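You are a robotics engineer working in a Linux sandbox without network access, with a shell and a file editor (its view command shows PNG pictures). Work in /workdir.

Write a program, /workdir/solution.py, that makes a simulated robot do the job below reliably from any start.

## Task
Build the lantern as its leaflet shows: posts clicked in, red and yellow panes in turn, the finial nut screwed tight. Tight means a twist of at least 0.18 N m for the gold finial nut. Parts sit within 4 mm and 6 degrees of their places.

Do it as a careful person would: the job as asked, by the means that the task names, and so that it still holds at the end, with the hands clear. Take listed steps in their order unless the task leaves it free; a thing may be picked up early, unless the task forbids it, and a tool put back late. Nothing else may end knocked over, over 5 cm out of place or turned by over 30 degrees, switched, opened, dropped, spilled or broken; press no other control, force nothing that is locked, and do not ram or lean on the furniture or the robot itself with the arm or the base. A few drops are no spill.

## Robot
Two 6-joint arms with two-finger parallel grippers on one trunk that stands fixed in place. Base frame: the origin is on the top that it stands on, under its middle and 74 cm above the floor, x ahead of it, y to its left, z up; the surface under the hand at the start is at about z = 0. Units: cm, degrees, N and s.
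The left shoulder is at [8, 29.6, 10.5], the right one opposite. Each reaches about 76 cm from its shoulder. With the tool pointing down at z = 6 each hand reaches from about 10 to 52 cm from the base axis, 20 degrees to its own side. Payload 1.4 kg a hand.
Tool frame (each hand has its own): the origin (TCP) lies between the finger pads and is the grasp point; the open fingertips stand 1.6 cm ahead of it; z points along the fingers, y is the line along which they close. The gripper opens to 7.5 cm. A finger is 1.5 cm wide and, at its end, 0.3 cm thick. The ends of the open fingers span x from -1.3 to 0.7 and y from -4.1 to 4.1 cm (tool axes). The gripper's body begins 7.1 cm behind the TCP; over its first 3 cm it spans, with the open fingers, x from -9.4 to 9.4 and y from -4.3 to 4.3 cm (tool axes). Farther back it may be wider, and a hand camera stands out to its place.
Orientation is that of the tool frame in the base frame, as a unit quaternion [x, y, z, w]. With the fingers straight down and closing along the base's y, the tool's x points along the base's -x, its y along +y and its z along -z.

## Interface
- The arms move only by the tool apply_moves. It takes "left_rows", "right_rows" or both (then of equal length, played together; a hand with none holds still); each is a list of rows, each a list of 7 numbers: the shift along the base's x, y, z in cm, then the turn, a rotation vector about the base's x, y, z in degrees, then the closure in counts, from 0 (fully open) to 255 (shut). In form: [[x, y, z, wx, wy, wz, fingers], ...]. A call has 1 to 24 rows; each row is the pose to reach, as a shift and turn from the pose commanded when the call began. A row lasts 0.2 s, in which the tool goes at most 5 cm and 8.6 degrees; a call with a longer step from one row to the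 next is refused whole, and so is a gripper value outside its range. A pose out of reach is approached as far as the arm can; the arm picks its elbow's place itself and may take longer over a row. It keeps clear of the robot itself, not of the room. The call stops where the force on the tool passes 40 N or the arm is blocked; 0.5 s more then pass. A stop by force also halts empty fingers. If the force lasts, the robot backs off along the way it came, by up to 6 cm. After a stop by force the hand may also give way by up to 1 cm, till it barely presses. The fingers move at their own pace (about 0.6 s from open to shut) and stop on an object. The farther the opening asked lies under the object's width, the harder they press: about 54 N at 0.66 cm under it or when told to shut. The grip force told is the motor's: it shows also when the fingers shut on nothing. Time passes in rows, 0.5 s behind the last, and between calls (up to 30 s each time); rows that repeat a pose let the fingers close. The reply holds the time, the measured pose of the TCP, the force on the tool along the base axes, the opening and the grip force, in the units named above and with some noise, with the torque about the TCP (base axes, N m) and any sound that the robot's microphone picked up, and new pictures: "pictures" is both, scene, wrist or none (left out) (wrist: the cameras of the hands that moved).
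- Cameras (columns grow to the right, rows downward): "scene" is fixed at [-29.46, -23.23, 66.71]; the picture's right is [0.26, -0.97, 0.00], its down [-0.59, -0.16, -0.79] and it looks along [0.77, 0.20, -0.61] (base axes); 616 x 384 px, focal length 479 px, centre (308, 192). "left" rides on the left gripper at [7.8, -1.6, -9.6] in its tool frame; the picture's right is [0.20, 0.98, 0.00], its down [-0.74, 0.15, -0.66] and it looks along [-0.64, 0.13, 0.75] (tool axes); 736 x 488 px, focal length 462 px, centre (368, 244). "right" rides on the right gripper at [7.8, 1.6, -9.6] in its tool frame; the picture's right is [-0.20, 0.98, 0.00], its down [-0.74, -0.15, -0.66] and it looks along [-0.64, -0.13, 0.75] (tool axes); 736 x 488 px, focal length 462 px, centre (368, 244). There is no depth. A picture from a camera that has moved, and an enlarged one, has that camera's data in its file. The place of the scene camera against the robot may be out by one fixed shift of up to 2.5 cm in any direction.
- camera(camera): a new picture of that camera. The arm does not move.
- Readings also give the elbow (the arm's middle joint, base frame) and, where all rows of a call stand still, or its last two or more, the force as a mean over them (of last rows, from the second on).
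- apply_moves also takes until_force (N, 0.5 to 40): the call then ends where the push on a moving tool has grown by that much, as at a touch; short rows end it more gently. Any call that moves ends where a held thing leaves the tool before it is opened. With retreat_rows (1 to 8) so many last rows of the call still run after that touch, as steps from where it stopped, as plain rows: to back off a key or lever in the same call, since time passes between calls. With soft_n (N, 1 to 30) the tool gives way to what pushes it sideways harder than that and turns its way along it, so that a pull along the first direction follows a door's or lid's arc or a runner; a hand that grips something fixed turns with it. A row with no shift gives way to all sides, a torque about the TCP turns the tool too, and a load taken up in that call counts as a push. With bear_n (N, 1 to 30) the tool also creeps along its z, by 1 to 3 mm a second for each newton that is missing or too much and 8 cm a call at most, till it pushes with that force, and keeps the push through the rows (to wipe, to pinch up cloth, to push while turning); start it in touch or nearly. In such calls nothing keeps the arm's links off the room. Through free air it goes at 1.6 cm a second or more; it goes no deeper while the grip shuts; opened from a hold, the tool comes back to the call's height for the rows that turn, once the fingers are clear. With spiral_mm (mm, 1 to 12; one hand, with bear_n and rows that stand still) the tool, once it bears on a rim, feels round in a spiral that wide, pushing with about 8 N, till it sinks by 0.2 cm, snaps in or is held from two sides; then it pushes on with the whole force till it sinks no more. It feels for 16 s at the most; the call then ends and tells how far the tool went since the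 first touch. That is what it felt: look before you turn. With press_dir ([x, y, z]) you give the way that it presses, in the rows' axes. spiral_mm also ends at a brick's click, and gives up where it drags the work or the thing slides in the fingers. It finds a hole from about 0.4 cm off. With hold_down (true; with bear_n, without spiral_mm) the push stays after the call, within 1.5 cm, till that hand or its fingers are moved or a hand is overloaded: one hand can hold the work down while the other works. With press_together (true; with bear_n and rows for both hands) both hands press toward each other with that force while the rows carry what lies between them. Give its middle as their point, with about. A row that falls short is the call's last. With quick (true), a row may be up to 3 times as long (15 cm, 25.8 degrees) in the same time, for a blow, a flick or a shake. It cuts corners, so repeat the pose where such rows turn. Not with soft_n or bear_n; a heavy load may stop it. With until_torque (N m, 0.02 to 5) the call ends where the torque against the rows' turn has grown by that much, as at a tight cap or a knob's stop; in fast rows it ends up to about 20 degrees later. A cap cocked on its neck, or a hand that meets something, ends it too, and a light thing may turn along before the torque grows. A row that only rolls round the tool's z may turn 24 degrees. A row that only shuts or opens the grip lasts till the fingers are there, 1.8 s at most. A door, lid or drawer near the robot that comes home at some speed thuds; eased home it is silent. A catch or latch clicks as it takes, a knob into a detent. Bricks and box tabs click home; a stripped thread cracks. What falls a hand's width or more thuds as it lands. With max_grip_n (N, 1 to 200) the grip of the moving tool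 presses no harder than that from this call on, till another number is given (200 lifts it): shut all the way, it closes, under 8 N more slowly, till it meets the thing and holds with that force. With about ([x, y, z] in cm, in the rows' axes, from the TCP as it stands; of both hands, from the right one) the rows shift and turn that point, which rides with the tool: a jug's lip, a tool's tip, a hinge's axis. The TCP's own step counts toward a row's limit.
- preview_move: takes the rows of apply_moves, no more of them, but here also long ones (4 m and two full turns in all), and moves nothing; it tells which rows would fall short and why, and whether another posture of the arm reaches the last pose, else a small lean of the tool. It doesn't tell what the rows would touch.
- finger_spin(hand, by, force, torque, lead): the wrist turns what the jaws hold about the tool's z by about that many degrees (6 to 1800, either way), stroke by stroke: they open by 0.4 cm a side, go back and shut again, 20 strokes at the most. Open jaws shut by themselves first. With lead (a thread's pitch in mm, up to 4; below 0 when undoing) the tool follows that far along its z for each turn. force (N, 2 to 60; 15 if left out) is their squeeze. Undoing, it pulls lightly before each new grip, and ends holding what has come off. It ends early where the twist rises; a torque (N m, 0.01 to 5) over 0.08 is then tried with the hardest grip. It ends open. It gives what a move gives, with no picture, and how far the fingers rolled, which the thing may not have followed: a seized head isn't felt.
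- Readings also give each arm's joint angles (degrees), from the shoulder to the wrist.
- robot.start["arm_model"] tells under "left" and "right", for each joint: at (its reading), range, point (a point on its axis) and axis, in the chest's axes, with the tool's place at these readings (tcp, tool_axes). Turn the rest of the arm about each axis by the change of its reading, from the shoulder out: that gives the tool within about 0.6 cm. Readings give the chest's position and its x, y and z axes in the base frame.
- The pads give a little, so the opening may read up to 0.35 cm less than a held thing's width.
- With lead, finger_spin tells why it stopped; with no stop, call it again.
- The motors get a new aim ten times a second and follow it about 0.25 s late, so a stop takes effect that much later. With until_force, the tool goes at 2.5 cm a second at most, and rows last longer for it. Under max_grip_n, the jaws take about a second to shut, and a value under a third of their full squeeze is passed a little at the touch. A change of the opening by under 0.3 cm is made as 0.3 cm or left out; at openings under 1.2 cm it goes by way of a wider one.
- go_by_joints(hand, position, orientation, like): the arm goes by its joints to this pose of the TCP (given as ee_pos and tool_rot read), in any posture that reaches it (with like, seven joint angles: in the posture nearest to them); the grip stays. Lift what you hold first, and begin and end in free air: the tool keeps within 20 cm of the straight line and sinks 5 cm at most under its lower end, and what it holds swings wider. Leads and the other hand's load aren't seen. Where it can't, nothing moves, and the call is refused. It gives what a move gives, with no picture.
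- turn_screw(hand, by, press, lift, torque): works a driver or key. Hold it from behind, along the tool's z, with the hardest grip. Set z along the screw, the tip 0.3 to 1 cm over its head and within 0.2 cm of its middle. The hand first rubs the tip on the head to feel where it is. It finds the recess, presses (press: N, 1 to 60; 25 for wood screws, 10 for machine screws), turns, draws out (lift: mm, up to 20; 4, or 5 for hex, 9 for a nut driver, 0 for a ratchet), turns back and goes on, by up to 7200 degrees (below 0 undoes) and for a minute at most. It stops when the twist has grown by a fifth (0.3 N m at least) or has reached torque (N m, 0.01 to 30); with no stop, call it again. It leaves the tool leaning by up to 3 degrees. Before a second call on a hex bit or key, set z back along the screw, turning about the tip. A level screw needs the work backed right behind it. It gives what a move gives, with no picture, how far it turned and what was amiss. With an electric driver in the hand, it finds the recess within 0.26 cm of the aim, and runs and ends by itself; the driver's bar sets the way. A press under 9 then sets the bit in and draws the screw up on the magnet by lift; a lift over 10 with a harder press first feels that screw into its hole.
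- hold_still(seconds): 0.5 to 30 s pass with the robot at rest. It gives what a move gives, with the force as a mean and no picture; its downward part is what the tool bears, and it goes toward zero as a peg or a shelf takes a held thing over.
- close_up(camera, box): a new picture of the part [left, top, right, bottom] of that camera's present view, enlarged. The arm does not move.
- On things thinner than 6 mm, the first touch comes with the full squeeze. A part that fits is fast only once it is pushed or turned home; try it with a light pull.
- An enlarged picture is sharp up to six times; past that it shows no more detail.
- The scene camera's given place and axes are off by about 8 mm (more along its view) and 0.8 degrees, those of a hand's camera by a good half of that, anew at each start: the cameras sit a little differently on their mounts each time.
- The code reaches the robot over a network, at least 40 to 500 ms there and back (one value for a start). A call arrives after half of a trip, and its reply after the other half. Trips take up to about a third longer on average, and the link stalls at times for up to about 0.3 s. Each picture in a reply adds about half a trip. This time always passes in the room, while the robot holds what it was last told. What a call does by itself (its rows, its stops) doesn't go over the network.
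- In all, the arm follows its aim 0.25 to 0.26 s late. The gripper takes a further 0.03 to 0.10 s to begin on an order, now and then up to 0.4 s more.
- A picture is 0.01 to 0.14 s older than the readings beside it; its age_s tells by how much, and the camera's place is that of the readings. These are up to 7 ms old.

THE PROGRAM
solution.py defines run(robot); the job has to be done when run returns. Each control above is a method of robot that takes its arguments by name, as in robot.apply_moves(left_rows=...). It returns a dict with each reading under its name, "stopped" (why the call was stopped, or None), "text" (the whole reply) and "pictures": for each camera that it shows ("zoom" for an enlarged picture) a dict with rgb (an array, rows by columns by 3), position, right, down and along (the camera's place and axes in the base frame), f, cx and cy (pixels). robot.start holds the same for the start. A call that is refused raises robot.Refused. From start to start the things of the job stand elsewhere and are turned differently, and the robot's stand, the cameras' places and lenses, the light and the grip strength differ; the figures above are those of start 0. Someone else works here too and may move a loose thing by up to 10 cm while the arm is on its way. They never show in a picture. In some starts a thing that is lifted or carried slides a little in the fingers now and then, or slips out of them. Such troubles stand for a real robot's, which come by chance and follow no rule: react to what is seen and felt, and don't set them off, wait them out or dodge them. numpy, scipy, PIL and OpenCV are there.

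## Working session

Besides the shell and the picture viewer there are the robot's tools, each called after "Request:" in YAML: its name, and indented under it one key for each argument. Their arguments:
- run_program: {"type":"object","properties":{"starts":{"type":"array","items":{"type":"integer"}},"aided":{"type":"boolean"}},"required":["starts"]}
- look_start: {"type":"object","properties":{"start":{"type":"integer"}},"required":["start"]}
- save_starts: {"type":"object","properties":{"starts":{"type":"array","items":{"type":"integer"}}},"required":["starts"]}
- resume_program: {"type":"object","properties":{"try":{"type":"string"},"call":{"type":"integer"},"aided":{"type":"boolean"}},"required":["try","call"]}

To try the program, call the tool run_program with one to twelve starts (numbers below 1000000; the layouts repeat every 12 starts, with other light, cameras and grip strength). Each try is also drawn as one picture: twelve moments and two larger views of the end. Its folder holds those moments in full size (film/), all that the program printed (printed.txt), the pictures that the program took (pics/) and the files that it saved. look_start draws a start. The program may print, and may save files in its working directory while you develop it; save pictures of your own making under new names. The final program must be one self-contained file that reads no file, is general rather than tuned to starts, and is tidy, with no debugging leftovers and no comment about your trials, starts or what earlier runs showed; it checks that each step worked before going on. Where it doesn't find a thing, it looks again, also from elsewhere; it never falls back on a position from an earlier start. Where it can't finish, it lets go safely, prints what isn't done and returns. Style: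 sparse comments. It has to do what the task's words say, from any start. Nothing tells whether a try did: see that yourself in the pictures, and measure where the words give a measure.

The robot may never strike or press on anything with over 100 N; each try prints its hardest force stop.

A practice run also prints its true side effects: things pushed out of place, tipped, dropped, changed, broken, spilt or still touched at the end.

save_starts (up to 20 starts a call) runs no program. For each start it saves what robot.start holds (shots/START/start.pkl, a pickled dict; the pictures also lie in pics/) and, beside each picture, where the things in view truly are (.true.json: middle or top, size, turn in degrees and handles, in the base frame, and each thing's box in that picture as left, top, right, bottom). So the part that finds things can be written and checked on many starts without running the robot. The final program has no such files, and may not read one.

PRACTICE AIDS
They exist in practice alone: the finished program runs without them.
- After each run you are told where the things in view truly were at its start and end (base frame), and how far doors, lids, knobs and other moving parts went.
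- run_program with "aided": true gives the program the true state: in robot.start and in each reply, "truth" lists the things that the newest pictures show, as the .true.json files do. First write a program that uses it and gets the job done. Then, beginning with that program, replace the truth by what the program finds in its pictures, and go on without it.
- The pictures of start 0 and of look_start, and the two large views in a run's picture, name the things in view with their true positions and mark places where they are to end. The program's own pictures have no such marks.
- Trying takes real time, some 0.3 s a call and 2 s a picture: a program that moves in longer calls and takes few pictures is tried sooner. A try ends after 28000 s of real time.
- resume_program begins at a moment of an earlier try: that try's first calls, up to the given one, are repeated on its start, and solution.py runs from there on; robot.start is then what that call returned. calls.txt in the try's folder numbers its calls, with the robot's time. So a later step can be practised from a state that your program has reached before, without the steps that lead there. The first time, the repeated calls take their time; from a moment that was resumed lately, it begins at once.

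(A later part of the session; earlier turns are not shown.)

```bash
cd /workdir; cat w/t33.py w/t37.py w/aid.py w/x.sh w/x6.py w/x7.py w/x8.py w/ed.py; cat w/layout_table.py | head -50
```

```text
# dry run with a perfect robot and no vision
exec(open('w/lib.py').read())
import sys;exec(open('w/layout_table.py').read())
class Done(Exception): pass
class Sim(Fake):
    def __init__(s,start):
        s.start=start;s.last={k:v for k,v in start.items() if k!='pictures'};s.n=0;s.t=0;s.truth=None;s.offline=1;s.pics=0;s.strokes=0
    def apply_moves(s,left_rows=None,right_rows=None,**o):
        name='left' if left_rows else 'right';rows=np.array(left_rows or right_rows);s.n+=1;s.t+=.2*len(rows)+.8;r=s.last=dict(s.last,stopped=None,text='',time=s.t)
        R0=Rotation.from_quat(r[name+'_tool_rot']).as_matrix();P=pose(np.array(r[name+'_ee_pos'])+rows[:,:3],expm(rad(rows[:,3:6]))@R0)
        A=np.r_[pose(r[name+'_ee_pos'],R0)[None],P];st=np.array([apart(a,b) for a,b in zip(A,A[1:])]).max(0)
        assert st[0]<5 and st[1]<8.6,st
        arm=getattr(s.job.room,name);room=inverse(arm.root,P)[1]
        if room.min()<-1.5: print('  REACH',name,room.min().round(1),traceback.extract_stack()[-4].name,traceback.extract_stack()[-3].name)
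        r[name+'_ee_pos']=P[-1,:3,3];r[name+'_tool_rot']=Rotation.from_matrix(P[-1,:3,:3]).as_quat()
        w=7.5*(1-rows[-1,6]/255)
        if rows[-1,6]==255 and 'max_grip_n' in o and s.job.plan: w=s.job.plan.hold.width
        elif rows[-1,6]==255: w=r[name+'_width'] if arm.closure==255 and getattr(arm,'was',0)==255 else 0
        arm.was=rows[-1,6];r[name+'_width']=w
        if traceback.extract_stack()[-4].name=='press': r['text']='heard: snap'
        if 'until_torque' in o:
            s.strokes+=1
            if s.strokes>3: r['text']='the torque grew';r['stopped']='x';r[name+'_ee_pos']=P[0,:3,3];r[name+'_tool_rot']=Rotation.from_matrix(P[0,:3,:3]).as_quat()
        return r
class Good:
    def support(s,*a): return 1,100
Job.fix=lambda *a,**k:Good();show=peek=nut_hook=checkpoint=on_cut=lambda *a:0;true_of=lambda *a:0
Survey.review=lambda s:0
_lag=Arm.lag
Arm.lag=lambda a:-1 if a.robot.strokes==1 else _lag(a)
_p=print
def print(*a,**k):
    if not str(a[0]).startswith(('  miss','  confirm')): _p(*a,**k)
def setup(s):
    d=pickle.load(open(f'shots/{s}/start.pkl','rb'));r=Sim(d);TAP[:]=[r];job=r.job=Job(r)
    for a in job.room.arms: a.rise()
    truth_setup(job,LAYOUTS[s%12]);return job
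if __name__=='__main__':
  for s in map(int,sys.argv[1:]):
    print('== layout',s);t0=time.time()
    try: job=setup(s);job.build()
    except Exception: traceback.print_exc(file=sys.stdout)
    print('cpu',round(time.time()-t0),'calls',job.robot.n,'t',round(job.robot.t),flush=True)
__name__='x';exec(open('w/t33.py').read())
import sys
_r=Arm.route;N=[0]
def route(a,goal):
    try: return _r(a,goal)
    except Trouble:
        names=[f.name for f in traceback.extract_stack()][-5:]
        print('from',deg(a.q).round(),a.hand.place,'to',deg(goal).round(),a.true(goal)[0][:3,3],a.true(goal)[0][:3,2],a.clearance(np.array([a.q,goal])),names)
        for q in (a.q,goal):
            w=a.way_out(q);print(len(w),a.clearance(w),a.lowest(w),deg(w[-1]).round())
        pickle.dump((dumps(job),a.name,goal),open(f'w/route{s}_{N[0]}.pkl','wb'));N[0]+=1
        raise
Arm.route=route
for s in map(int,sys.argv[1:]):
    job=setup(s)
    try: job.build()
    except Done: pass

# ---- development aids (never in the final file)
import pickle,time,traceback
from PIL import Image
LOG=[]
class Tap:
    def __init__(s,r): TAP[:]=[s];s.r=r;s.start=r.start;s.Refused=r.Refused;s.truth=r.start.get('truth');s.last=r.start;s.tag='';s.n=0;s.pics=0
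    def __getattr__(s,k):
        f=getattr(s.r,k)
        def g(**kw):
            o=f(**kw);s.n+=1
            if 'time' in o: s.last=o
            if o.get('pictures'):
                s.truth=o.get('truth');s.pics+=1
                if 0: LOG.append(dict(tag=s.tag,n=s.n,pictures={c:dict(p) for c,p in o['pictures'].items()},cam=kw.get('camera'),truth=o.get('truth'),last={a:b for a,b in s.last.items() if a not in('pictures','truth')}))
            return o
        return g
def dump(robot): pickle.dump([dict(robot.start)]+LOG,open('log.pkl','wb'))
KINDS={'lantern base':'base','lantern roof':'roof','lantern post':'post','red lantern pane':'red','yellow lantern pane':'yellow','ring light':'ring','gold finial nut':'nut'}
def true_pose(t):
    k=KINDS[t['name']];c=np.array(t['centre'],float)
    if k=='nut' or t['tilt']>30: 
        R=rz(t["yaw"])@ry(t["tilt"]);return pose(c-R[:,2]*t['size'][2]/2,R)
    return pose([c[0],c[1],t['foot_top_z'][0]],rz(t['yaw']))
def truth_nodes(things): return [Node(KINDS[t['name']],true_pose(t)) for t in things or [] if t['name'] in KINDS]
def show(a,tag=''):
    r=a.reply;print(f"  [{a.robot.n}] {tag}",a.name,'lag',((a.reading-a.command)[:3,3]*10).round(1),'F',a.force,'tq',a.torque,'w',a.width,[l[:170] for l in r['text'].split('\n') if not l.startswith(('left_','right_','chest','time','stops so')) and 'allow a turn' not in l])
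def keep(job,fit):
    V=[v for v,_ in fit.looks];N=list(set(n for t in list(fit.things)+[v.camera for v in V]+list(fit.free)+[t for _,T in fit.looks for t in T] for n in t.chain()));I={n:i for i,n in enumerate(N)};I[None]=None
    pickle.dump(dict(nodes=[(n.kind,n.T,I[n.parent]) for n in N],looks=[(v.key,I[v.camera],[I[t] for t in T]) for v,T in fit.looks],free={I[n]:x for n,x in fit.free.items()},things=[I[t] for t in fit.things],truth=TAP[0].truth),open(f'k{TAP[0].n:04d}.pkl','wb'))
import builtins
def print0(*a,**k):
    if TAP and not getattr(TAP[0],'offline',0):
        with open('dbg.txt','a') as f: builtins.print(*a,file=f)
    else: builtins.print(*a,**k)
_vi=View.__init__
def _view_init(s,p,c):
    _vi(s,p,c);s.key=(np.round(p['position'],2).tolist(),float(p['f']),TAP[0].pics if TAP else 0)
View.__init__=_view_init;TAP=[]
def draw(fit,view):
    im=(255*(np.clip(view.rgb,0,255)/255)**.8).astype(np.uint8)
    for o,goal,value,reach,noise in getattr(fit,'jobs',[]):
        if o.view is not view: continue
        uv=view.project(o.points())[0];miss=goal-(uv*o.normal).sum(1)[:,None]
        hit=((np.abs(miss)<2.5*noise[:,None])&(value>.25)).any(1)
        for u,h in zip(uv,hit): cv2.circle(im,tuple(np.round(u*8).astype(int)),7,(0,255,0) if h else (0,0,255),-1,cv2.LINE_AA,3)
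    return im
def report(job,fit,tag):
    n=TAP[0].n;s=[]
    for k,(view,tg) in enumerate(fit.looks):
        s.append('/'.join('%.2f:%d'%fit.support([t],view) for t in tg if t.parent is None or t.parent.kind=='palm')+' all %.2f:%d'%fit.support(None,view))
        Image.fromarray(draw(fit,view)).save(f'f{n:04d}_{k}_{tag.replace(" ","_")}.jpg',quality=88)
    mv=' '.join(f"{nd.kind}({apart(T0,nd.T)[0]*10:.1f},{apart(T0,nd.T)[1]:.1f})" for nd,(T0,_) in fit.free.items() if nd.parent is None or nd.parent.kind=='palm')
    print(f'  [{n}] {tag}:',' | '.join(s),mv)
def true_of(job,node):
    if node is None: return None
    L=[t for t in TAP[0].truth or [] if KINDS.get(t['name'])==node.kind]
    if not L: return None
    c=apply(node.world(),[0,0,L[0]['size'][2]/2]);t=min(L,key=lambda t:norm(c-t['centre']));return (np.round(c-t['centre'],1).tolist(),t['centre'],t['yaw'],t['tilt'])
def rough_racks(room):
    for kinds,rack in ((('post',),'post rack'),(('red','yellow'),'pane rack')):
        P=room.of(*kinds);R=P[0].T[:3,:3];X=np.array([p.place for p in P])@R
        c=(X.min(0)+X.max(0))/2;c[2]=0;room.things.append(Node(rack,pose(R@c,R)))
def truth_setup(job,truth):
    room=job.room;room.things=truth_nodes(truth);rough_racks(room);room.widen(room.things);room.floor=0
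    for p in room.of('post'): p.attach(room.of('post rack')[0])
    for p in room.of('red','yellow'): p.attach(room.of('pane rack')[0])
    job.base=room.of('base')[0];room.seats=[s for r in room.of('post rack','pane rack') for s in rack_seats(r)]
    for s in room.seats: s.part=min(room.of('post','red','yellow'),key=lambda p:norm(p.place-s.node.place));s.part.rest=s.part.T.copy()
    job.steps=lantern_seats(job.base);room.seats+=job.steps
import io,zlib,base64
class Saver(pickle.Pickler):
    def persistent_id(s,o):
        if isinstance(o,type) and globals().get(o.__name__) is o and o.__module__==Trouble.__module__: return ('c',o.__name__)
        if isinstance(o,Tap): return ('r',0)
        if isinstance(o,Hold): return ('h',[(k,v.index(o)) for k,v in HOLDS.items() if o in v][0])
        if isinstance(o,list):
            for k,v in SHAPE.items():
                if o is v: return ('s',k)
def dumps(o):
    b=io.BytesIO();Saver(b).dump(o);return b.getvalue()
def loads(b,robot=None):
    class L(pickle.Unpickler):
        def persistent_load(s,p): return {'c':lambda k:globals()[k],'r':lambda k:robot,'s':lambda k:SHAPE[k],'h':lambda k:HOLDS[k[0]][k[1]]}[p[0]](p[1])
    return L(io.BytesIO(b)).load()
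def checkpoint(job):
    shots,job.survey.shots=job.survey.shots,[];r=TAP[0]
    for a in job.room.arms: a.reply=None
    open(f's{r.n:04d}.pkl','wb').write(dumps(job));job.survey.shots=shots;print(f'CHECKPOINT {r.n} t={r.last["time"]:.0f}')
    STOP[0]-=1
    if STOP[0]<0: raise Done()
STOP=[999]
def on_cut(a):
    print('  CUT',a.name,a.robot.n,'q',deg(a.q).round(),'tcp',a.hand.place,'cam',a.camera.place,'elbow',a.reply[a.name+'_elbow'],'F',a.force,[l[:200] for l in a.reply['text'].split('\n') if not l.startswith(('left_','right_','chest','time','stops so'))])
def keep_survey(sv):
    if not TAP: return
    shots,sv.shots=sv.shots,[]
    for a in sv.room.arms: a.reply=None
    open(f'v{TAP[0].n:04d}.pkl','wb').write(dumps((sv,[(s.key,s.arm,s.q,s.camera.T,s.other_q) for s in shots])));sv.shots=shots
_si=Shot.__init__
def _shot_init(s,p,arm): _si(s,p,arm);s.other_q=arm.room.other(arm).q
Shot.__init__=_shot_init
def tell_plan(job,seat):
    p=job.plan;print(seat.kind.upper(),'' if p.seat is seat else 'DETOUR',p.seat.node.place.round(1),round(p.score,1),p.arm.name,'lean',angle(p.pick[:3,2],-UP).round(),angle(p.place[:3,2],-UP).round())
np.set_printoptions(suppress=True,precision=2,linewidth=200,legacy='1.25')
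#!/bin/bash
# build an experiment: src + aids + given files
cd /workdir; cat src/*.py w/aid.py "$@" > solution.py; python3 -m py_compile solution.py
class Done(BaseException): pass
_run=run
def run(robot):
    robot=Tap(robot)
    try:
        if 'STATE' in globals():
            job=loads(zlib.decompress(base64.b64decode(STATE)),robot);robot.n=STATE_N
            fresh=globals().get('upgrade');fresh and fresh(job)
            job.build()
        else: _run(robot)
    except Done: pass
    except Exception: traceback.print_exc()
    print('cpu',round(time.process_time()),'calls',robot.n,'pics',robot.pics,'t',robot.last['time'])
def peek(job,tag): pass
def nut_hook(*a): pass

def peek(job,tag):
    r=TAP[0];a=job.room.other(job.plan.arm);r.camera(camera='scene');T=r.truth or []
    print('  PEEK',tag,[(t['name'][-4:],t['centre'],t['yaw'],t['tilt']) for t in T if t['name'] in('lantern base','gold finial nut','lantern roof')])
def nut_hook(job,stops,T,centre,now):
    arm=job.plan.arm
    if stops: print(repr(arm.reply['stopped']));peek(job,'stop')
    if stops==2:
        T0=arm.command
        for a in range(0,61,4):
            arm.play([orbit(T0,centre,-a)]*3);show(arm,f'wind {a} {deg(logm(arm.reading[:3,:3] @ T0[:3, :3].T)[2]):.1f}')
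            if a%12==0: peek(job,a)

_ls=lantern_seats
def lantern_seats(base):
    s=_ls(base);return [s[1],s[3],s[5],s[-2],s[-1]]
_enter=Job.enter
def enter(job,plan,goal):
    global ASIDE
    if plan.seat.kind=='roof':
        keep_=ASIDE
        for a in [(0.2,0),(-0.15,0.1),(0,-0.3)]:
            ASIDE=[a];print('TEST',a)
            try:
                _enter(job,plan,goal);peek(job,'in');plan.arm.slide(goal(plan.seat.shifts()[-1]),0.5)
            except Trouble as t: print(t);peek(job,'out')
        ASIDE=keep_
    return _enter(job,plan,goal)
Job.enter=enter
def sub(f,a,b):
    f='/workdir/'+f;s=open(f).read();assert s.count(a)==1,(f,s.count(a),a);open(f,'w').write(s.replace(a,b))
def between(f,a,b,new):
    f='/workdir/'+f;s=open(f).read();i=s.index(a);j=s.index(b,i+1) if b else len(s);open(f,'w').write(s[:i]+new+s[j:])
LAYOUTS={0: [{'name': 'lantern base', 'centre': [36.1, -14.3, 7.2], 'yaw': 63.0, 'tilt': 0, 'size': [18.7, 16.3, 14.3], 'foot_top_z': [0.0, 14.3]}, {'name': 'red lantern pane', 'centre': [54.3, -3.2, 5.1], 'yaw': 3.0, 'tilt': 0, 'size': [5.1, 0.4, 9.1], 'foot_top_z': [0.5, 9.6]}, {'name': 'yellow lantern pane', 'centre': [62.9, -2.8, 5.1], 'yaw': 3.0, 'tilt': 0, 'size': [5.1, 0.4, 9.1], 'foot_top_z': [0.5, 9.6]}, {'name': 'red lantern pane', 'centre': [62.5, 4.7, 5.1], 'yaw': 3.0, 'tilt': 0, 'size': [5.1, 0.4, 9.1], 'foot_top_z': [0.5, 9.6]}, {'name': 'yellow lantern pane', 'centre': [53.9, 4.2, 5.1], 'yaw': 3.0, 'tilt': 0, 'size': [5.1, 0.4, 9.1], 'foot_top_z': [0.5, 9.6]}, {'name': 'red lantern pane', 'centre': [53.6, 11.7, 5.1], 'yaw': 3.0, 'tilt': 0, 'size': [5.1, 0.4, 9.1], 'foot_top_z': [0.5, 9.6]}, {'name': 'yellow lantern pane', 'centre': [62.2, 12.2, 5.1], 'yaw': 3.0, 'tilt': 0, 'size': [5.1, 0.4, 9.1], 'foot_top_z': [0.5, 9.6]}, {'name':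 'ring light', 'centre': [19.6, 14.4, 2.2], 'yaw': -33.0, 'tilt': 0, 'size': [4.1, 4.1, 4.4], 'foot_top_z': [0.0, 4.4]}, {'name': 'lantern roof', 'centre': [35.4, 17.9, 1.9], 'yaw': 0.0, 'tilt': 0, 'size': [18.8, 16.3, 3.7], 'foot_top_z': [0.0, 3.7]}, {'name': 'lantern post', 'centre': [10.4, -12.5, 5.3], 'yaw': 1.0, 'tilt': 0, 'size': [1.4, 1.4, 9.0], 'foot_top_z': [0.8, 9.8]}, {'name': 'lantern post', 'centre': [17.4, -12.4, 5.3], 'yaw': 1.0, 'tilt': 0, 'size': [1.4, 1.4, 9.0], 'foot_top_z': [0.8, 9.8]}, {'name': 'lantern post', 'centre': [10.3, -5.5, 5.3], 'yaw': 1.0, 'tilt': 0, 'size': [1.4, 1.4, 9.0], 'foot_top_z': [0.8, 9.8]}, {'name': 'lantern post', 'centre': [17.3, -5.4, 5.3], 'yaw': 1.0, 'tilt': 0, 'size': [1.4, 1.4, 9.0], 'foot_top_z': [0.8, 9.8]}, {'name': 'lantern post', 'centre': [10.2, 1.5, 5.3], 'yaw': 1.0, 'tilt': 0, 'size': [1.4, 1.4, 9.0], 'foot_top_z': [0.8, 9.8]}, {'name': 'lantern post', 'centre': [17.2, 1.6, 5.3], 'yaw': 1.0, 'tilt': 0, 'size': [1.4, 1.4, 9.0], 'foot_top_z': [0.8, 9.8]}, {'name': 'gold finial nut', 'centre': [33.0, 5.2, 1.3], 'yaw': -111.0, 'tilt': 101, 'size': [2.8, 2.8, 3.7], 'foot_top_z': [-0.4, 3.0]}], 1: [{'name': 'lantern base', 'centre': [19.8, -12.8, 7.2], 'yaw': 66.0, 'tilt': 0, 'size': [18.7, 16.3, 14.3], 'foot_top_z': [0.0, 14.3]}, {'name': 'red lantern pane', 'centre': [28.9, -31.3, 5.1], 'yaw': -103.0, 'tilt': 0, 'size': [5.1, 0.4, 9.1], 'foot_top_z': [0.5, 9.6]}, {'name': 'yellow lantern pane', 'centre': [26.9, -39.6, 5.1], 'yaw': -103.0, 'tilt': 0, 'size': [5.1, 0.4, 9.1], 'foot_top_z': [0.5, 9.6]}, {'name': 'red lantern pane', 'centre': [34.2, -41.4, 5.1], 'yaw': -103.0, 'tilt': 0, 'size': [5.1, 0.4, 9.1], 'foot_top_z': [0.5, 9.6]}, {'name': 'yellow lantern pane', 'centre': [36.2, -33.0, 5.1], 'yaw': -103.0, 'tilt':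 0, 'size': [5.1, 0.4, 9.1], 'foot_top_z': [0.5, 9.6]}, {'name': 'red lantern pane', 'centre': [43.5, -34.7, 5.1], 'yaw': -103.0, 'tilt': 0, 'size': [5.1, 0.4, 9.1], 'foot_top_z': [0.5, 9.6]}, {'name': 'yellow lantern pane', 'cen< truncated 7923 characters >1.3], 'yaw': 176.0, 'tilt': 101, 'size': [2.8, 2.8, 3.7], 'foot_top_z': [-0.4, 3.0]}], 5: [{'name': 'lantern base', 'centre': [27.8, -14.5, 7.2], 'yaw': -59.0, 'tilt': 0, 'size': [18.7, 16.3, 14.3], 'foot_top_z': [0.0, 14.3]}, {'name': 'red lantern pane', 'centre': [29.5, -32.2, 5.1], 'yaw': -96.0, 'tilt': 0, 'size': [5.1, 0.4, 9.1], 'foot_top_z': [0.5, 9.6]}, {'name': 'yellow lantern pane', 'centre': [28.6, -40.7, 5.1], 'yaw': -96.0, 'tilt': 0, 'size': [5.1, 0.4, 9.1], 'foot_top_z': [0.5, 9.6]}, {'name': 'red lantern pane', 'centre': [36.1, -41.5, 5.1], 'yaw': -96.0, 'tilt': 0, 'size': [5.1, 0.4, 9.1], 'foot_top_z': [0.5, 9.6]}, {'name': 'yellow lantern pane', 'centre': [37.0, -32.9, 5.1], 'yaw': -96.0, 'tilt': 0, 'size': [5.1, 0.4, 9.1], 'foot_top_z': [0.5, 9.6]}, {'name': 'red lantern pane', 'centre': [44.4, -33.7, 5.1], 'yaw': -96.0, 'tilt': 0, 'size': [5.1, 0.4, 9.1], 'foot_top_z': [0.5, 9.6]}, {'name': 'yellow lantern pane', 'centre': [43.6, -42.3, 5.1], 'yaw': -96.0, 'tilt': 0, 'size': [5.1, 0.4, 9.1], 'foot_top_z': [0.5, 9.6]}, {'name': 'lantern roof', 'centre': [50.3, -14.6, 1.9], 'yaw': -95.0, 'tilt': 0, 'size': [18.8, 16.3, 3.7], 'foot_top_z': [0.0, 3.7]}, {'name': 'lantern post', 'centre': [31.9, 20.8, 5.3], 'yaw': -94.0, 'tilt': 0, 'size': [1.4, 1.4, 9.0], 'foot_top_z': [0.8, 9.8]}, {'name': 'lantern post', 'centre': [38.8, 20.3, 5.3], 'yaw': -94.0, 'tilt': 0, 'size': [1.4, 1.4, 9.0], 'foot_top_z': [0.8, 9.8]}, {'name': 'lantern post', 'centre': [38.3, 13.4, 5.3], 'yaw': -94.0, 'tilt': 0, 'size': [1.4, 1.4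, 9.0], 'foot_top_z': [0.8, 9.8]}, {'name': 'lantern post', 'centre': [45.8, 19.8, 5.3], 'yaw': -94.0, 'tilt': 0, 'size': [1.4, 1.4, 9.0], 'foot_top_z': [0.8, 9.8]}, {'name': 'ring light', 'centre': [44.5, 0.5, 2.2], 'yaw': 145.0, 'tilt': 0, 'size': [4.1, 4.1, 4.4], 'foot_top_z': [0.0, 4.4]}, {'name': 'lantern post', 'centre': [31.4, 13.9, 5.3], 'yaw': -94.0, 'tilt': 0, 'size': [1.4, 1.4, 9.0], 'foot_top_z': [0.8, 9.8]}, {'name': 'lantern post', 'centre': [45.3, 12.9, 5.3], 'yaw': -94.0, 'tilt': 0, 'size': [1.4, 1.4, 9.0], 'foot_top_z': [0.8, 9.8]}, {'name': 'gold finial nut', 'centre': [51.6, 6.2, 1.3], 'yaw': 145.0, 'tilt': 101, 'size': [2.8, 2.8, 3.7], 'foot_top_z': [-0.4, 3.0]}], 6: [{'name': 'lantern base', 'centre': [23.6, -12.6, 7.2], 'yaw': 23.0, 'tilt': 0, 'size': [18.7, 16.3, 14.3], 'foot_top_z': [0.0, 14.3]}, {'name': 'red lantern pane', 'centre': [25.8, -32.8, 5.1], 'yaw': -89.0, 'tilt': 0, 'size': [5.1, 0.4, 9.1], 'foot_top_z': [0.5, 9.6]}, {'name': 'yellow lantern pane', 'centre': [26.0, -41.4, 5.1], 'yaw': -89.0, 'tilt': 0, 'size': [5.1, 0.4, 9.1], 'foot_top_z': [0.5, 9.6]}, {'name': 'red lantern pane', 'centre': [33.5, -41.2, 5.1], 'yaw': -89.0, 'tilt': 0, 'size': [5.1, 0.4, 9.1], 'foot_top_z': [0.5, 9.6]}, {'name': 'yellow lantern pane', 'centre': [33.3, -32.6, 5.1], 'yaw': -89.0, 'tilt': 0, 'size': [5.1, 0.4, 9.1], 'foot_top_z': [0.5, 9.6]}, {'name': 'red lantern pane', 'centre': [40.8, -32.4, 5.1], 'yaw': -89.0, 'tilt': 0, 'size': [5.1, 0.4, 9.1], 'foot_top_z': [0.5, 9.6]}, {'name': 'yellow lantern pane', 'centre': [41.0, -41.0, 5.1], 'yaw': -89.0, 'tilt': 0, 'size': [5.1, 0.4, 9.1], 'foot_top_z': [0.5, 9.6]}, {'name': 'ring light', 'centre': [51.6, -31.9, 2.2], 'yaw': -72.0, 'tilt': 0, 'size': [4.1, 4.1, 4.4], 'foot_top_z': [0.0, 4.4]}, {'name': 'lantern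 roof', 'centre': [46.9, -13.1, 1.9], 'yaw': -94.0, 'tilt': 0, 'size': [18.8, 16.3, 3.7], 'foot_top_z': [0.0, 3.7]}, {'name': 'lantern post', 'centre': [17.0, 21.3, 5.3], 'yaw': -99.0, 'tilt': 0, 'size': [1.4, 1.4, 9.0], 'foot_top_z': [0.8, 9.8]}, {'name': 'lantern post', 'centre': [15.9, 14.4, 5.3], 'yaw': -99.0, 'tilt': 0, 'size': [1.4, 1.4, 9.0], 'foot_top_z': [0.8, 9.8]}, {'name': 'lantern post', 'centre': [23.9, 20.3, 5.3], 'yaw': -99.0, 'tilt': 0, 'size': [1.4, 1.4, 9.0], 'foot_top_z': [0.8, 9.8]}, {'name': 'lantern post', 'centre': [22.9, 13.3, 5.3], 'yaw': -99.0, 'tilt': 0, 'size': [1.4, 1.4, 9.0], 'foot_top_z': [0.8, 9.8]}, {'name': 'lantern post', 'centre': [29.8, 12.3, 5.3], 'yaw': -99.0, 'tilt': 0, 'size': [1.4, 1.4, 9.0], 'foot_top_z': [0.8, 9.8]}, {'name': 'gold finial nut', 'centre': [54.1, 9.7, 1.3], 'yaw': -113.0, 'tilt': 101, 'size': [2.8, 2.8, 3.7], 'foot_top_z': [-0.4, 3.0]}], 7: [{'name': 'lantern base', 'centre': [32.0, -11.0, 7.2], 'yaw': -90.0, 'tilt': 0, 'size': [18.7, 16.3, 14.3], 'foot_top_z': [0.0, 14.3]}, {'name': 'red lantern pane', 'centre': [36.1, -26.1, 5.1], 'yaw': -102.0, 'tilt': 0, 'size': [5.1, 0.4, 9.1], 'foot_top_z': [0.5, 9.6]}, {'name': 'yellow lantern pane', 'centre': [34.3, -34.5, 5.1], 'yaw': -102.0, 'tilt': 0, 'size': [5.1, 0.4, 9.1], 'foot_top_z': [0.5, 9.6]}, {'name': 'red lantern pane', 'centre': [41.7, -36.1, 5.1], 'yaw': -102.0, 'tilt': 0, 'size': [5.1, 0.4, 9.1], 'foot_top_z': [0.5, 9.6]}, {'name': 'yellow lantern pane', 'centre': [43.5, -27.7, 5.1], 'yaw': -102.0, 'tilt': 0, 'size': [5.1, 0.4, 9.1], 'foot_top_z': [0.5, 9.6]}, {'name': 'red lantern pane', 'centre': [50.8, -29.3, 5.1], 'yaw': -102.0, 'tilt': 0, 'size': [5.1, 0.4, 9.1], 'foot_top_z': [0.5, 9.6]}, {'name': 'yellow lantern pane', 'centre': [49.0, -37.7, 5.1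], 'yaw': -102.0, 'tilt': 0, 'size': [5.1, 0.4, 9.1], 'foot_top_z': [0.5, 9.6]}, {'name': 'ring light', 'centre': [16.7, -4.5, 2.2], 'yaw': 152.0, 'tilt': 0, 'size': [4.1, 4.1, 4.4], 'foot_top_z': [0.0, 4.4]}, {'name': 'lantern roof', 'centre': [50.7, -10.6, 1.9], 'yaw': -90.0, 'tilt': 0, 'size': [18.8, 16.3, 3.7], 'foot_top_z': [0.0, 3.7]}, {'name': 'lantern post', 'centre': [29.2, 22.1, 5.3], 'yaw': -108.0, 'tilt': 0, 'size': [1.4, 1.4, 9.0], 'foot_top_z': [0.8, 9.8]}, {'name': 'lantern post', 'centre': [27.0, 15.5, 5.3], 'yaw': -108.0, 'tilt': 0, 'size': [1.4, 1.4, 9.0], 'foot_top_z': [0.8, 9.8]}, {'name': 'lantern post', 'centre': [35.8, 19.9, 5.3], 'yaw': -108.0, 'tilt': 0, 'size': [1.4, 1.4, 9.0], 'foot_top_z': [0.8, 9.8]}, {'name': 'lantern post', 'centre': [33.6, 13.3, 5.3], 'yaw': -108.0, 'tilt': 0, 'size': [1.4, 1.4, 9.0], 'foot_top_z': [0.8, 9.8]}, {'name': 'lantern post', 'centre': [42.5, 17.7, 5.3], 'yaw': -108.0, 'tilt': 0, 'size': [1.4, 1.4, 9.0], 'foot_top_z': [0.8, 9.8]}, {'name': 'lantern post', 'centre': [40.2, 11.1, 5.3], 'yaw': -108.0, 'tilt': 0, 'size': [1.4, 1.4, 9.0], 'foot_top_z': [0.8, 9.8]}, {'name': 'gold finial nut', 'centre': [54.6, 17.9, 1.3], 'yaw': -147.0, 'tilt': 101, 'size': [2.8, 2.8, 3.7], 'foot_top_z': [-0.4, 3.0]}], 8: [{'name': 'lantern base', 'centre': [16.1, -10.5, 7.2], 'yaw': 90.0, 'tilt': 0, 'size': [18.7, 16.3, 14.3], 'foot_top_z': [0.0, 14.3]}, {'name': 'red lantern pane', 'centre': [21.6, -29.4, 5.1], 'yaw': -82.0, 'tilt': 0, 'size': [5.1, 0.4, 9.1], 'foot_top_z': [0.5, 9.6]}, {'name': 'yellow lantern pane', 'centre': [22.8, -37.9, 5.1], 'yaw': -82.0, 'tilt': 0, 'size': [5.1, 0.4, 9.1], 'foot_top_z': [0.5, 9.6]}, {'name': 'red lantern pane', 'centre': [30.2, -36.9, 5.1], 'yaw': -82.0, 'tilt': 0, 'size': [5.1, 0.4, 9.1], 'foot_top_z':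 [0.5, 9.6]}, {'name': 'yellow lantern pane', 'centre': [29.0, -28.4, 5.1], 'yaw': -82.0, 'tilt': 0, 'size': [5.1, 0.4, 9.1], 'foot_top_z': [0.5, 9.6]}, {'name': 'red lantern pane', 'centre': [36.5, -27.3, 5.1], 'yaw': -82.0, 'tilt': 0, 'size': [5.1, 0.4, 9.1], 'foot_top_z': [0.5, 9.6]}, {'name': 'yellow lantern pane', 'centre': [37.6, -35.9, 5.1], 'yaw': -82.0, 'tilt': 0, 'size': [5.1, 0.4, 9.1], 'foot_top_z': [0.5, 9.6]}, {'name': 'ring light', 'centre': [9.9, 3.2, 2.2], 'yaw': -1.0, 'tilt': 0, 'size': [4.1, 4.1, 4.4], 'foot_top_z': [0.0, 4.4]}, {'name': 'lantern roof', 'centre': [40.5, -5.7, 1.9], 'yaw': 174.0, 'tilt': 0, 'size': [18.8, 16.3, 3.7], 'foot_top_z': [0.0, 3.7]}, {'name': 'lantern post', 'centre': [26.1, 22.0, 5.3], 'yaw': -78.0, 'tilt': 0, 'size': [1.4, 1.4, 9.0], 'foot_top_z': [0.8, 9.8]}, {'name': 'lantern post', 'centre': [27.6, 15.1, 5.3], 'yaw': -78.0, 'tilt': 0, 'size': [1.4, 1.4, 9.0], 'foot_top_z': [0.8, 9.8]}, {'name': 'lantern post', 'centre': [33.0, 23.4, 5.3], 'yaw': -78.0, 'tilt': 0, 'size': [1.4, 1.4, 9.0], 'foot_top_z': [0.8, 9.8]}, {'name': 'lantern post', 'centre': [34.4, 16.6, 5.3], 'yaw': -78.0, 'tilt': 0, 'size': [1.4, 1.4, 9.0], 'foot_top_z': [0.8, 9.8]}, {'name': 'lantern post', 'centre': [39.8, 24.9, 5.3], 'yaw': -78.0, 'tilt': 0, 'size': [1.4, 1.4, 9.0], 'foot_top_z': [0.8, 9.8]}, {'name': 'lantern post', 'centre': [41.3, 18.1, 5.3], 'yaw': -78.0, 'tilt': 0, 'size': [1.4, 1.4, 9.0], 'foot_top_z': [0.8, 9.8]}, {'name': 'gold finial nut', 'centre': [49.0, 12.4, 1.3], 'yaw': -16.0, 'tilt': 101, 'size': [2.8, 2.8, 3.7], 'foot_top_z': [-0.4, 3.0]}], 9: [{'name': 'lantern base', 'centre': [20.9, -9.4, 7.2], 'yaw': -140.0, 'tilt': 0, 'size': [18.7, 16.3, 14.3], 'foot_top_z': [0.0, 14.3]}, {'name': 'red lantern pane', 'centre': [23.7, -27.6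, 5.1], 'yaw': -95.0, 'tilt': 0, 'size': [5.1, 0.4, 9.1], 'foot_top_z': [0.5, 9.6]}, {'name': 'yellow lantern pane', 'centre': [23.0, -36.2, 5.1], 'yaw': -95.0, 'tilt': 0, 'size': [5.1, 0.4, 9.1], 'foot_top_z': [0.5, 9.6]}, {'name': 'red lantern pane', 'centre': [30.5, -36.8, 5.1], 'yaw': -95.0, 'tilt': 0, 'size': [5.1, 0.4, 9.1], 'foot_top_z': [0.5, 9.6]}, {'name': 'yellow lantern pane', 'centre': [31.2, -28.2, 5.1], 'yaw': -95.0, 'tilt': 0, 'size': [5.1, 0.4, 9.1], 'foot_top_z': [0.5, 9.6]}, {'name': 'red lantern pane', 'centre': [38.6, -28.8, 5.1], 'yaw': -95.0, 'tilt': 0, 'size': [5.1, 0.4, 9.1], 'foot_top_z': [0.5, 9.6]}, {'name': 'yellow lantern pane', 'centre': [37.9, -37.4, 5.1], 'yaw': -95.0, 'tilt': 0, 'size': [5.1, 0.4, 9.1], 'foot_top_z': [0.5, 9.6]}, {'name': 'ring light', 'centre': [14.3, 9.7, 2.2], 'yaw': -109.0, 'tilt': 0, 'size': [4.1, 4.1, 4.4], 'foot_top_z': [0.0, 4.4]}, {'name': 'lantern roof', 'centre': [46.7, -11.1, 1.9], 'yaw': -95.0, 'tilt': 0, 'size': [18.8, 16.3, 3.7], 'foot_top_z': [0.0, 3.7]}, {'name': 'lantern post', 'centre': [28.2, 25.3, 5.3], 'yaw': -104.0, 'tilt': 0, 'size': [1.4, 1.4, 9.0], 'foot_top_z': [0.8, 9.8]}, {'name': 'lantern post', 'centre': [26.5, 18.5, 5.3], 'yaw': -104.0, 'tilt': 0, 'size': [1.4, 1.4, 9.0], 'foot_top_z': [0.8, 9.8]}, {'name': 'lantern post', 'centre': [35.0, 23.6, 5.3], 'yaw': -104.0, 'tilt': 0, 'size': [1.4, 1.4, 9.0], 'foot_top_z': [0.8, 9.8]}, {'name': 'lantern post', 'centre': [33.3, 16.8, 5.3], 'yaw': -104.0, 'tilt': 0, 'size': [1.4, 1.4, 9.0], 'foot_top_z': [0.8, 9.8]}, {'name': 'lantern post', 'centre': [41.8, 22.0, 5.3], 'yaw': -104.0, 'tilt': 0, 'size': [1.4, 1.4, 9.0], 'foot_top_z': [0.8, 9.8]}, {'name': 'lantern post', 'centre': [40.1, 15.2, 5.3], 'yaw': -104.0, 'tilt': 0, 'size': [1.4, 1.4, 9.0],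 'foot_top_z': [0.8, 9.8]}, {'name': 'gold finial nut', 'centre': [51.4, 4.1, 1.3], 'yaw': -100.0, 'tilt': 101, 'size': [2.8, 2.8, 3.7], 'foot_top_z': [-0.4, 3.0]}], 10: [{'name': 'lantern base', 'centre': [22.9, -9.8, 7.2], 'yaw': 79.0, 'tilt': 0, 'size': [18.7, 16.3, 14.3], 'foot_top_z': [0.0, 14.3]}, {'name': 'red lantern pane', 'centre': [36.2, -27.3, 5.1], 'yaw': -96.0, 'tilt': 0, 'size': [5.1, 0.4, 9.1], 'foot_top_z': [0.5, 9.6]}, {'name': 'yellow lantern pane', 'centre': [35.3, -35.9, 5.1], 'yaw': -96.0, 'tilt': 0, 'size': [5.1, 0.4, 9.1], 'foot_top_z': [0.5, 9.6]}, {'name': 'red lantern pane', 'centre': [42.8, -36.7, 5.1], 'yaw': -96.0, 'tilt': 0, 'size': [5.1, 0.4, 9.1], 'foot_top_z': [0.5, 9.6]}, {'name': 'yellow lantern pane', 'centre': [43.7, -28.1, 5.1], 'yaw': -96.0, 'tilt': 0, 'size': [5.1, 0.4, 9.1], 'foot_top_z': [0.5, 9.6]}, {'name': 'red lantern pane', 'centre': [51.1, -28.9, 5.1], 'yaw': -96.0, 'tilt': 0, 'size': [5.1, 0.4, 9.1], 'foot_top_z': [0.5, 9.6]}, {'name': 'yellow lantern pane', 'centre': [50.2, -37.4, 5.1], 'yaw': -96.0, 'tilt': 0, 'size': [5.1, 0.4, 9.1], 'foot_top_z': [0.5, 9.6]}, {'name': 'ring light', 'centre': [57.2, 16.0, 2.2], 'yaw': 59.0, 'tilt': 0, 'size': [4.1, 4.1, 4.4], 'foot_top_z': [0.0, 4.4]}, {'name': 'lantern roof', 'centre': [51.4, -9.0, 1.9], 'yaw': -85.0, 'tilt': 0, 'size': [18.8, 16.3, 3.7], 'foot_top_z': [0.0, 3.7]}, {'name': 'lantern post', 'centre': [23.6, 24.0, 5.3], 'yaw': -115.0, 'tilt': 0, 'size': [1.4, 1.4, 9.0], 'foot_top_z': [0.8, 9.8]}, {'name': 'lantern post', 'centre': [20.6, 17.6, 5.3], 'yaw': -115.0, 'tilt': 0, 'size': [1.4, 1.4, 9.0], 'foot_top_z': [0.8, 9.8]}, {'name': 'lantern post', 'centre': [29.9, 21.0, 5.3], 'yaw': -115.0, 'tilt': 0, 'size': [1.4, 1.4, 9.0], 'foot_top_z': [0.8, 9.8]}, {'name': 'lantern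 post', 'centre': [27.0, 14.7, 5.3], 'yaw': -115.0, 'tilt': 0, 'size': [1.4, 1.4, 9.0], 'foot_top_z': [0.8, 9.8]}, {'name': 'lantern post', 'centre': [36.3, 18.1, 5.3], 'yaw': -115.0, 'tilt': 0, 'size': [1.4, 1.4, 9.0], 'foot_top_z': [0.8, 9.8]}, {'name': 'lantern post', 'centre': [33.4, 11.7, 5.3], 'yaw': -115.0, 'tilt': 0, 'size': [1.4, 1.4, 9.0], 'foot_top_z': [0.8, 9.8]}, {'name': 'gold finial nut', 'centre': [36.0, -7.7, 1.3], 'yaw': 101.0, 'tilt': 101, 'size': [2.8, 2.8, 3.7], 'foot_top_z': [-0.4, 3.0]}], 11: [{'name': 'lantern base', 'centre': [36.0, -7.0, 7.2], 'yaw': -14.0, 'tilt': 0, 'size': [18.7, 16.3, 14.3], 'foot_top_z': [0.0, 14.3]}, {'name': 'red lantern pane', 'centre': [52.5, -5.3, 5.1], 'yaw': -3.0, 'tilt': 0, 'size': [5.1, 0.4, 9.1], 'foot_top_z': [0.5, 9.6]}, {'name': 'yellow lantern pane', 'centre': [61.1, -5.8, 5.1], 'yaw': -3.0, 'tilt': 0, 'size': [5.1, 0.4, 9.1], 'foot_top_z': [0.5, 9.6]}, {'name': 'red lantern pane', 'centre': [61.5, 1.7, 5.1], 'yaw': -3.0, 'tilt': 0, 'size': [5.1, 0.4, 9.1], 'foot_top_z': [0.5, 9.6]}, {'name': 'yellow lantern pane', 'centre': [52.9, 2.2, 5.1], 'yaw': -3.0, 'tilt': 0, 'size': [5.1, 0.4, 9.1], 'foot_top_z': [0.5, 9.6]}, {'name': 'red lantern pane', 'centre': [53.4, 9.7, 5.1], 'yaw': -3.0, 'tilt': 0, 'size': [5.1, 0.4, 9.1], 'foot_top_z': [0.5, 9.6]}, {'name': 'yellow lantern pane', 'centre': [61.9, 9.2, 5.1], 'yaw': -3.0, 'tilt': 0, 'size': [5.1, 0.4, 9.1], 'foot_top_z': [0.5, 9.6]}, {'name': 'ring light', 'centre': [3.1, 14.7, 2.2], 'yaw': 36.0, 'tilt': 0, 'size': [4.1, 4.1, 4.4], 'foot_top_z': [0.0, 4.4]}, {'name': 'lantern roof', 'centre': [34.2, 16.7, 1.9], 'yaw': -1.0, 'tilt': 0, 'size': [18.8, 16.3, 3.7], 'foot_top_z': [0.0, 3.7]}, {'name': 'lantern post', 'centre': [13.0, 0.5, 5.3], 'yaw': 4.0, 'tilt': 0,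 'size': [1.4, 1.4, 9.0], 'foot_top_z': [0.8, 9.8]}, {'name': 'lantern post', 'centre': [20.0, 0.9, 5.3], 'yaw': 4.0, 'tilt': 0, 'size': [1.4, 1.4, 9.0], 'foot_top_z': [0.8, 9.8]}, {'name': 'lantern post', 'centre': [12.5, 7.5, 5.3], 'yaw': 4.0, 'tilt': 0, 'size': [1.4, 1.4, 9.0], 'foot_top_z': [0.8, 9.8]}, {'name': 'lantern post', 'centre': [19.5, 7.9, 5.3], 'yaw': 4.0, 'tilt': 0, 'size': [1.4, 1.4, 9.0], 'foot_top_z': [0.8, 9.8]}, {'name': 'lantern post', 'centre': [12.0, 14.5, 5.3], 'yaw': 4.0, 'tilt': 0, 'size': [1.4, 1.4, 9.0], 'foot_top_z': [0.8, 9.8]}, {'name': 'lantern post', 'centre': [19.0, 14.9, 5.3], 'yaw': 4.0, 'tilt': 0, 'size': [1.4, 1.4, 9.0], 'foot_top_z': [0.8, 9.8]}, {'name': 'gold finial nut', 'centre': [16.2, -10.0, 1.3], 'yaw': 152.0, 'tilt': 101, 'size': [2.8, 2.8, 3.7], 'foot_top_z': [-0.4, 3.0]}]}
```

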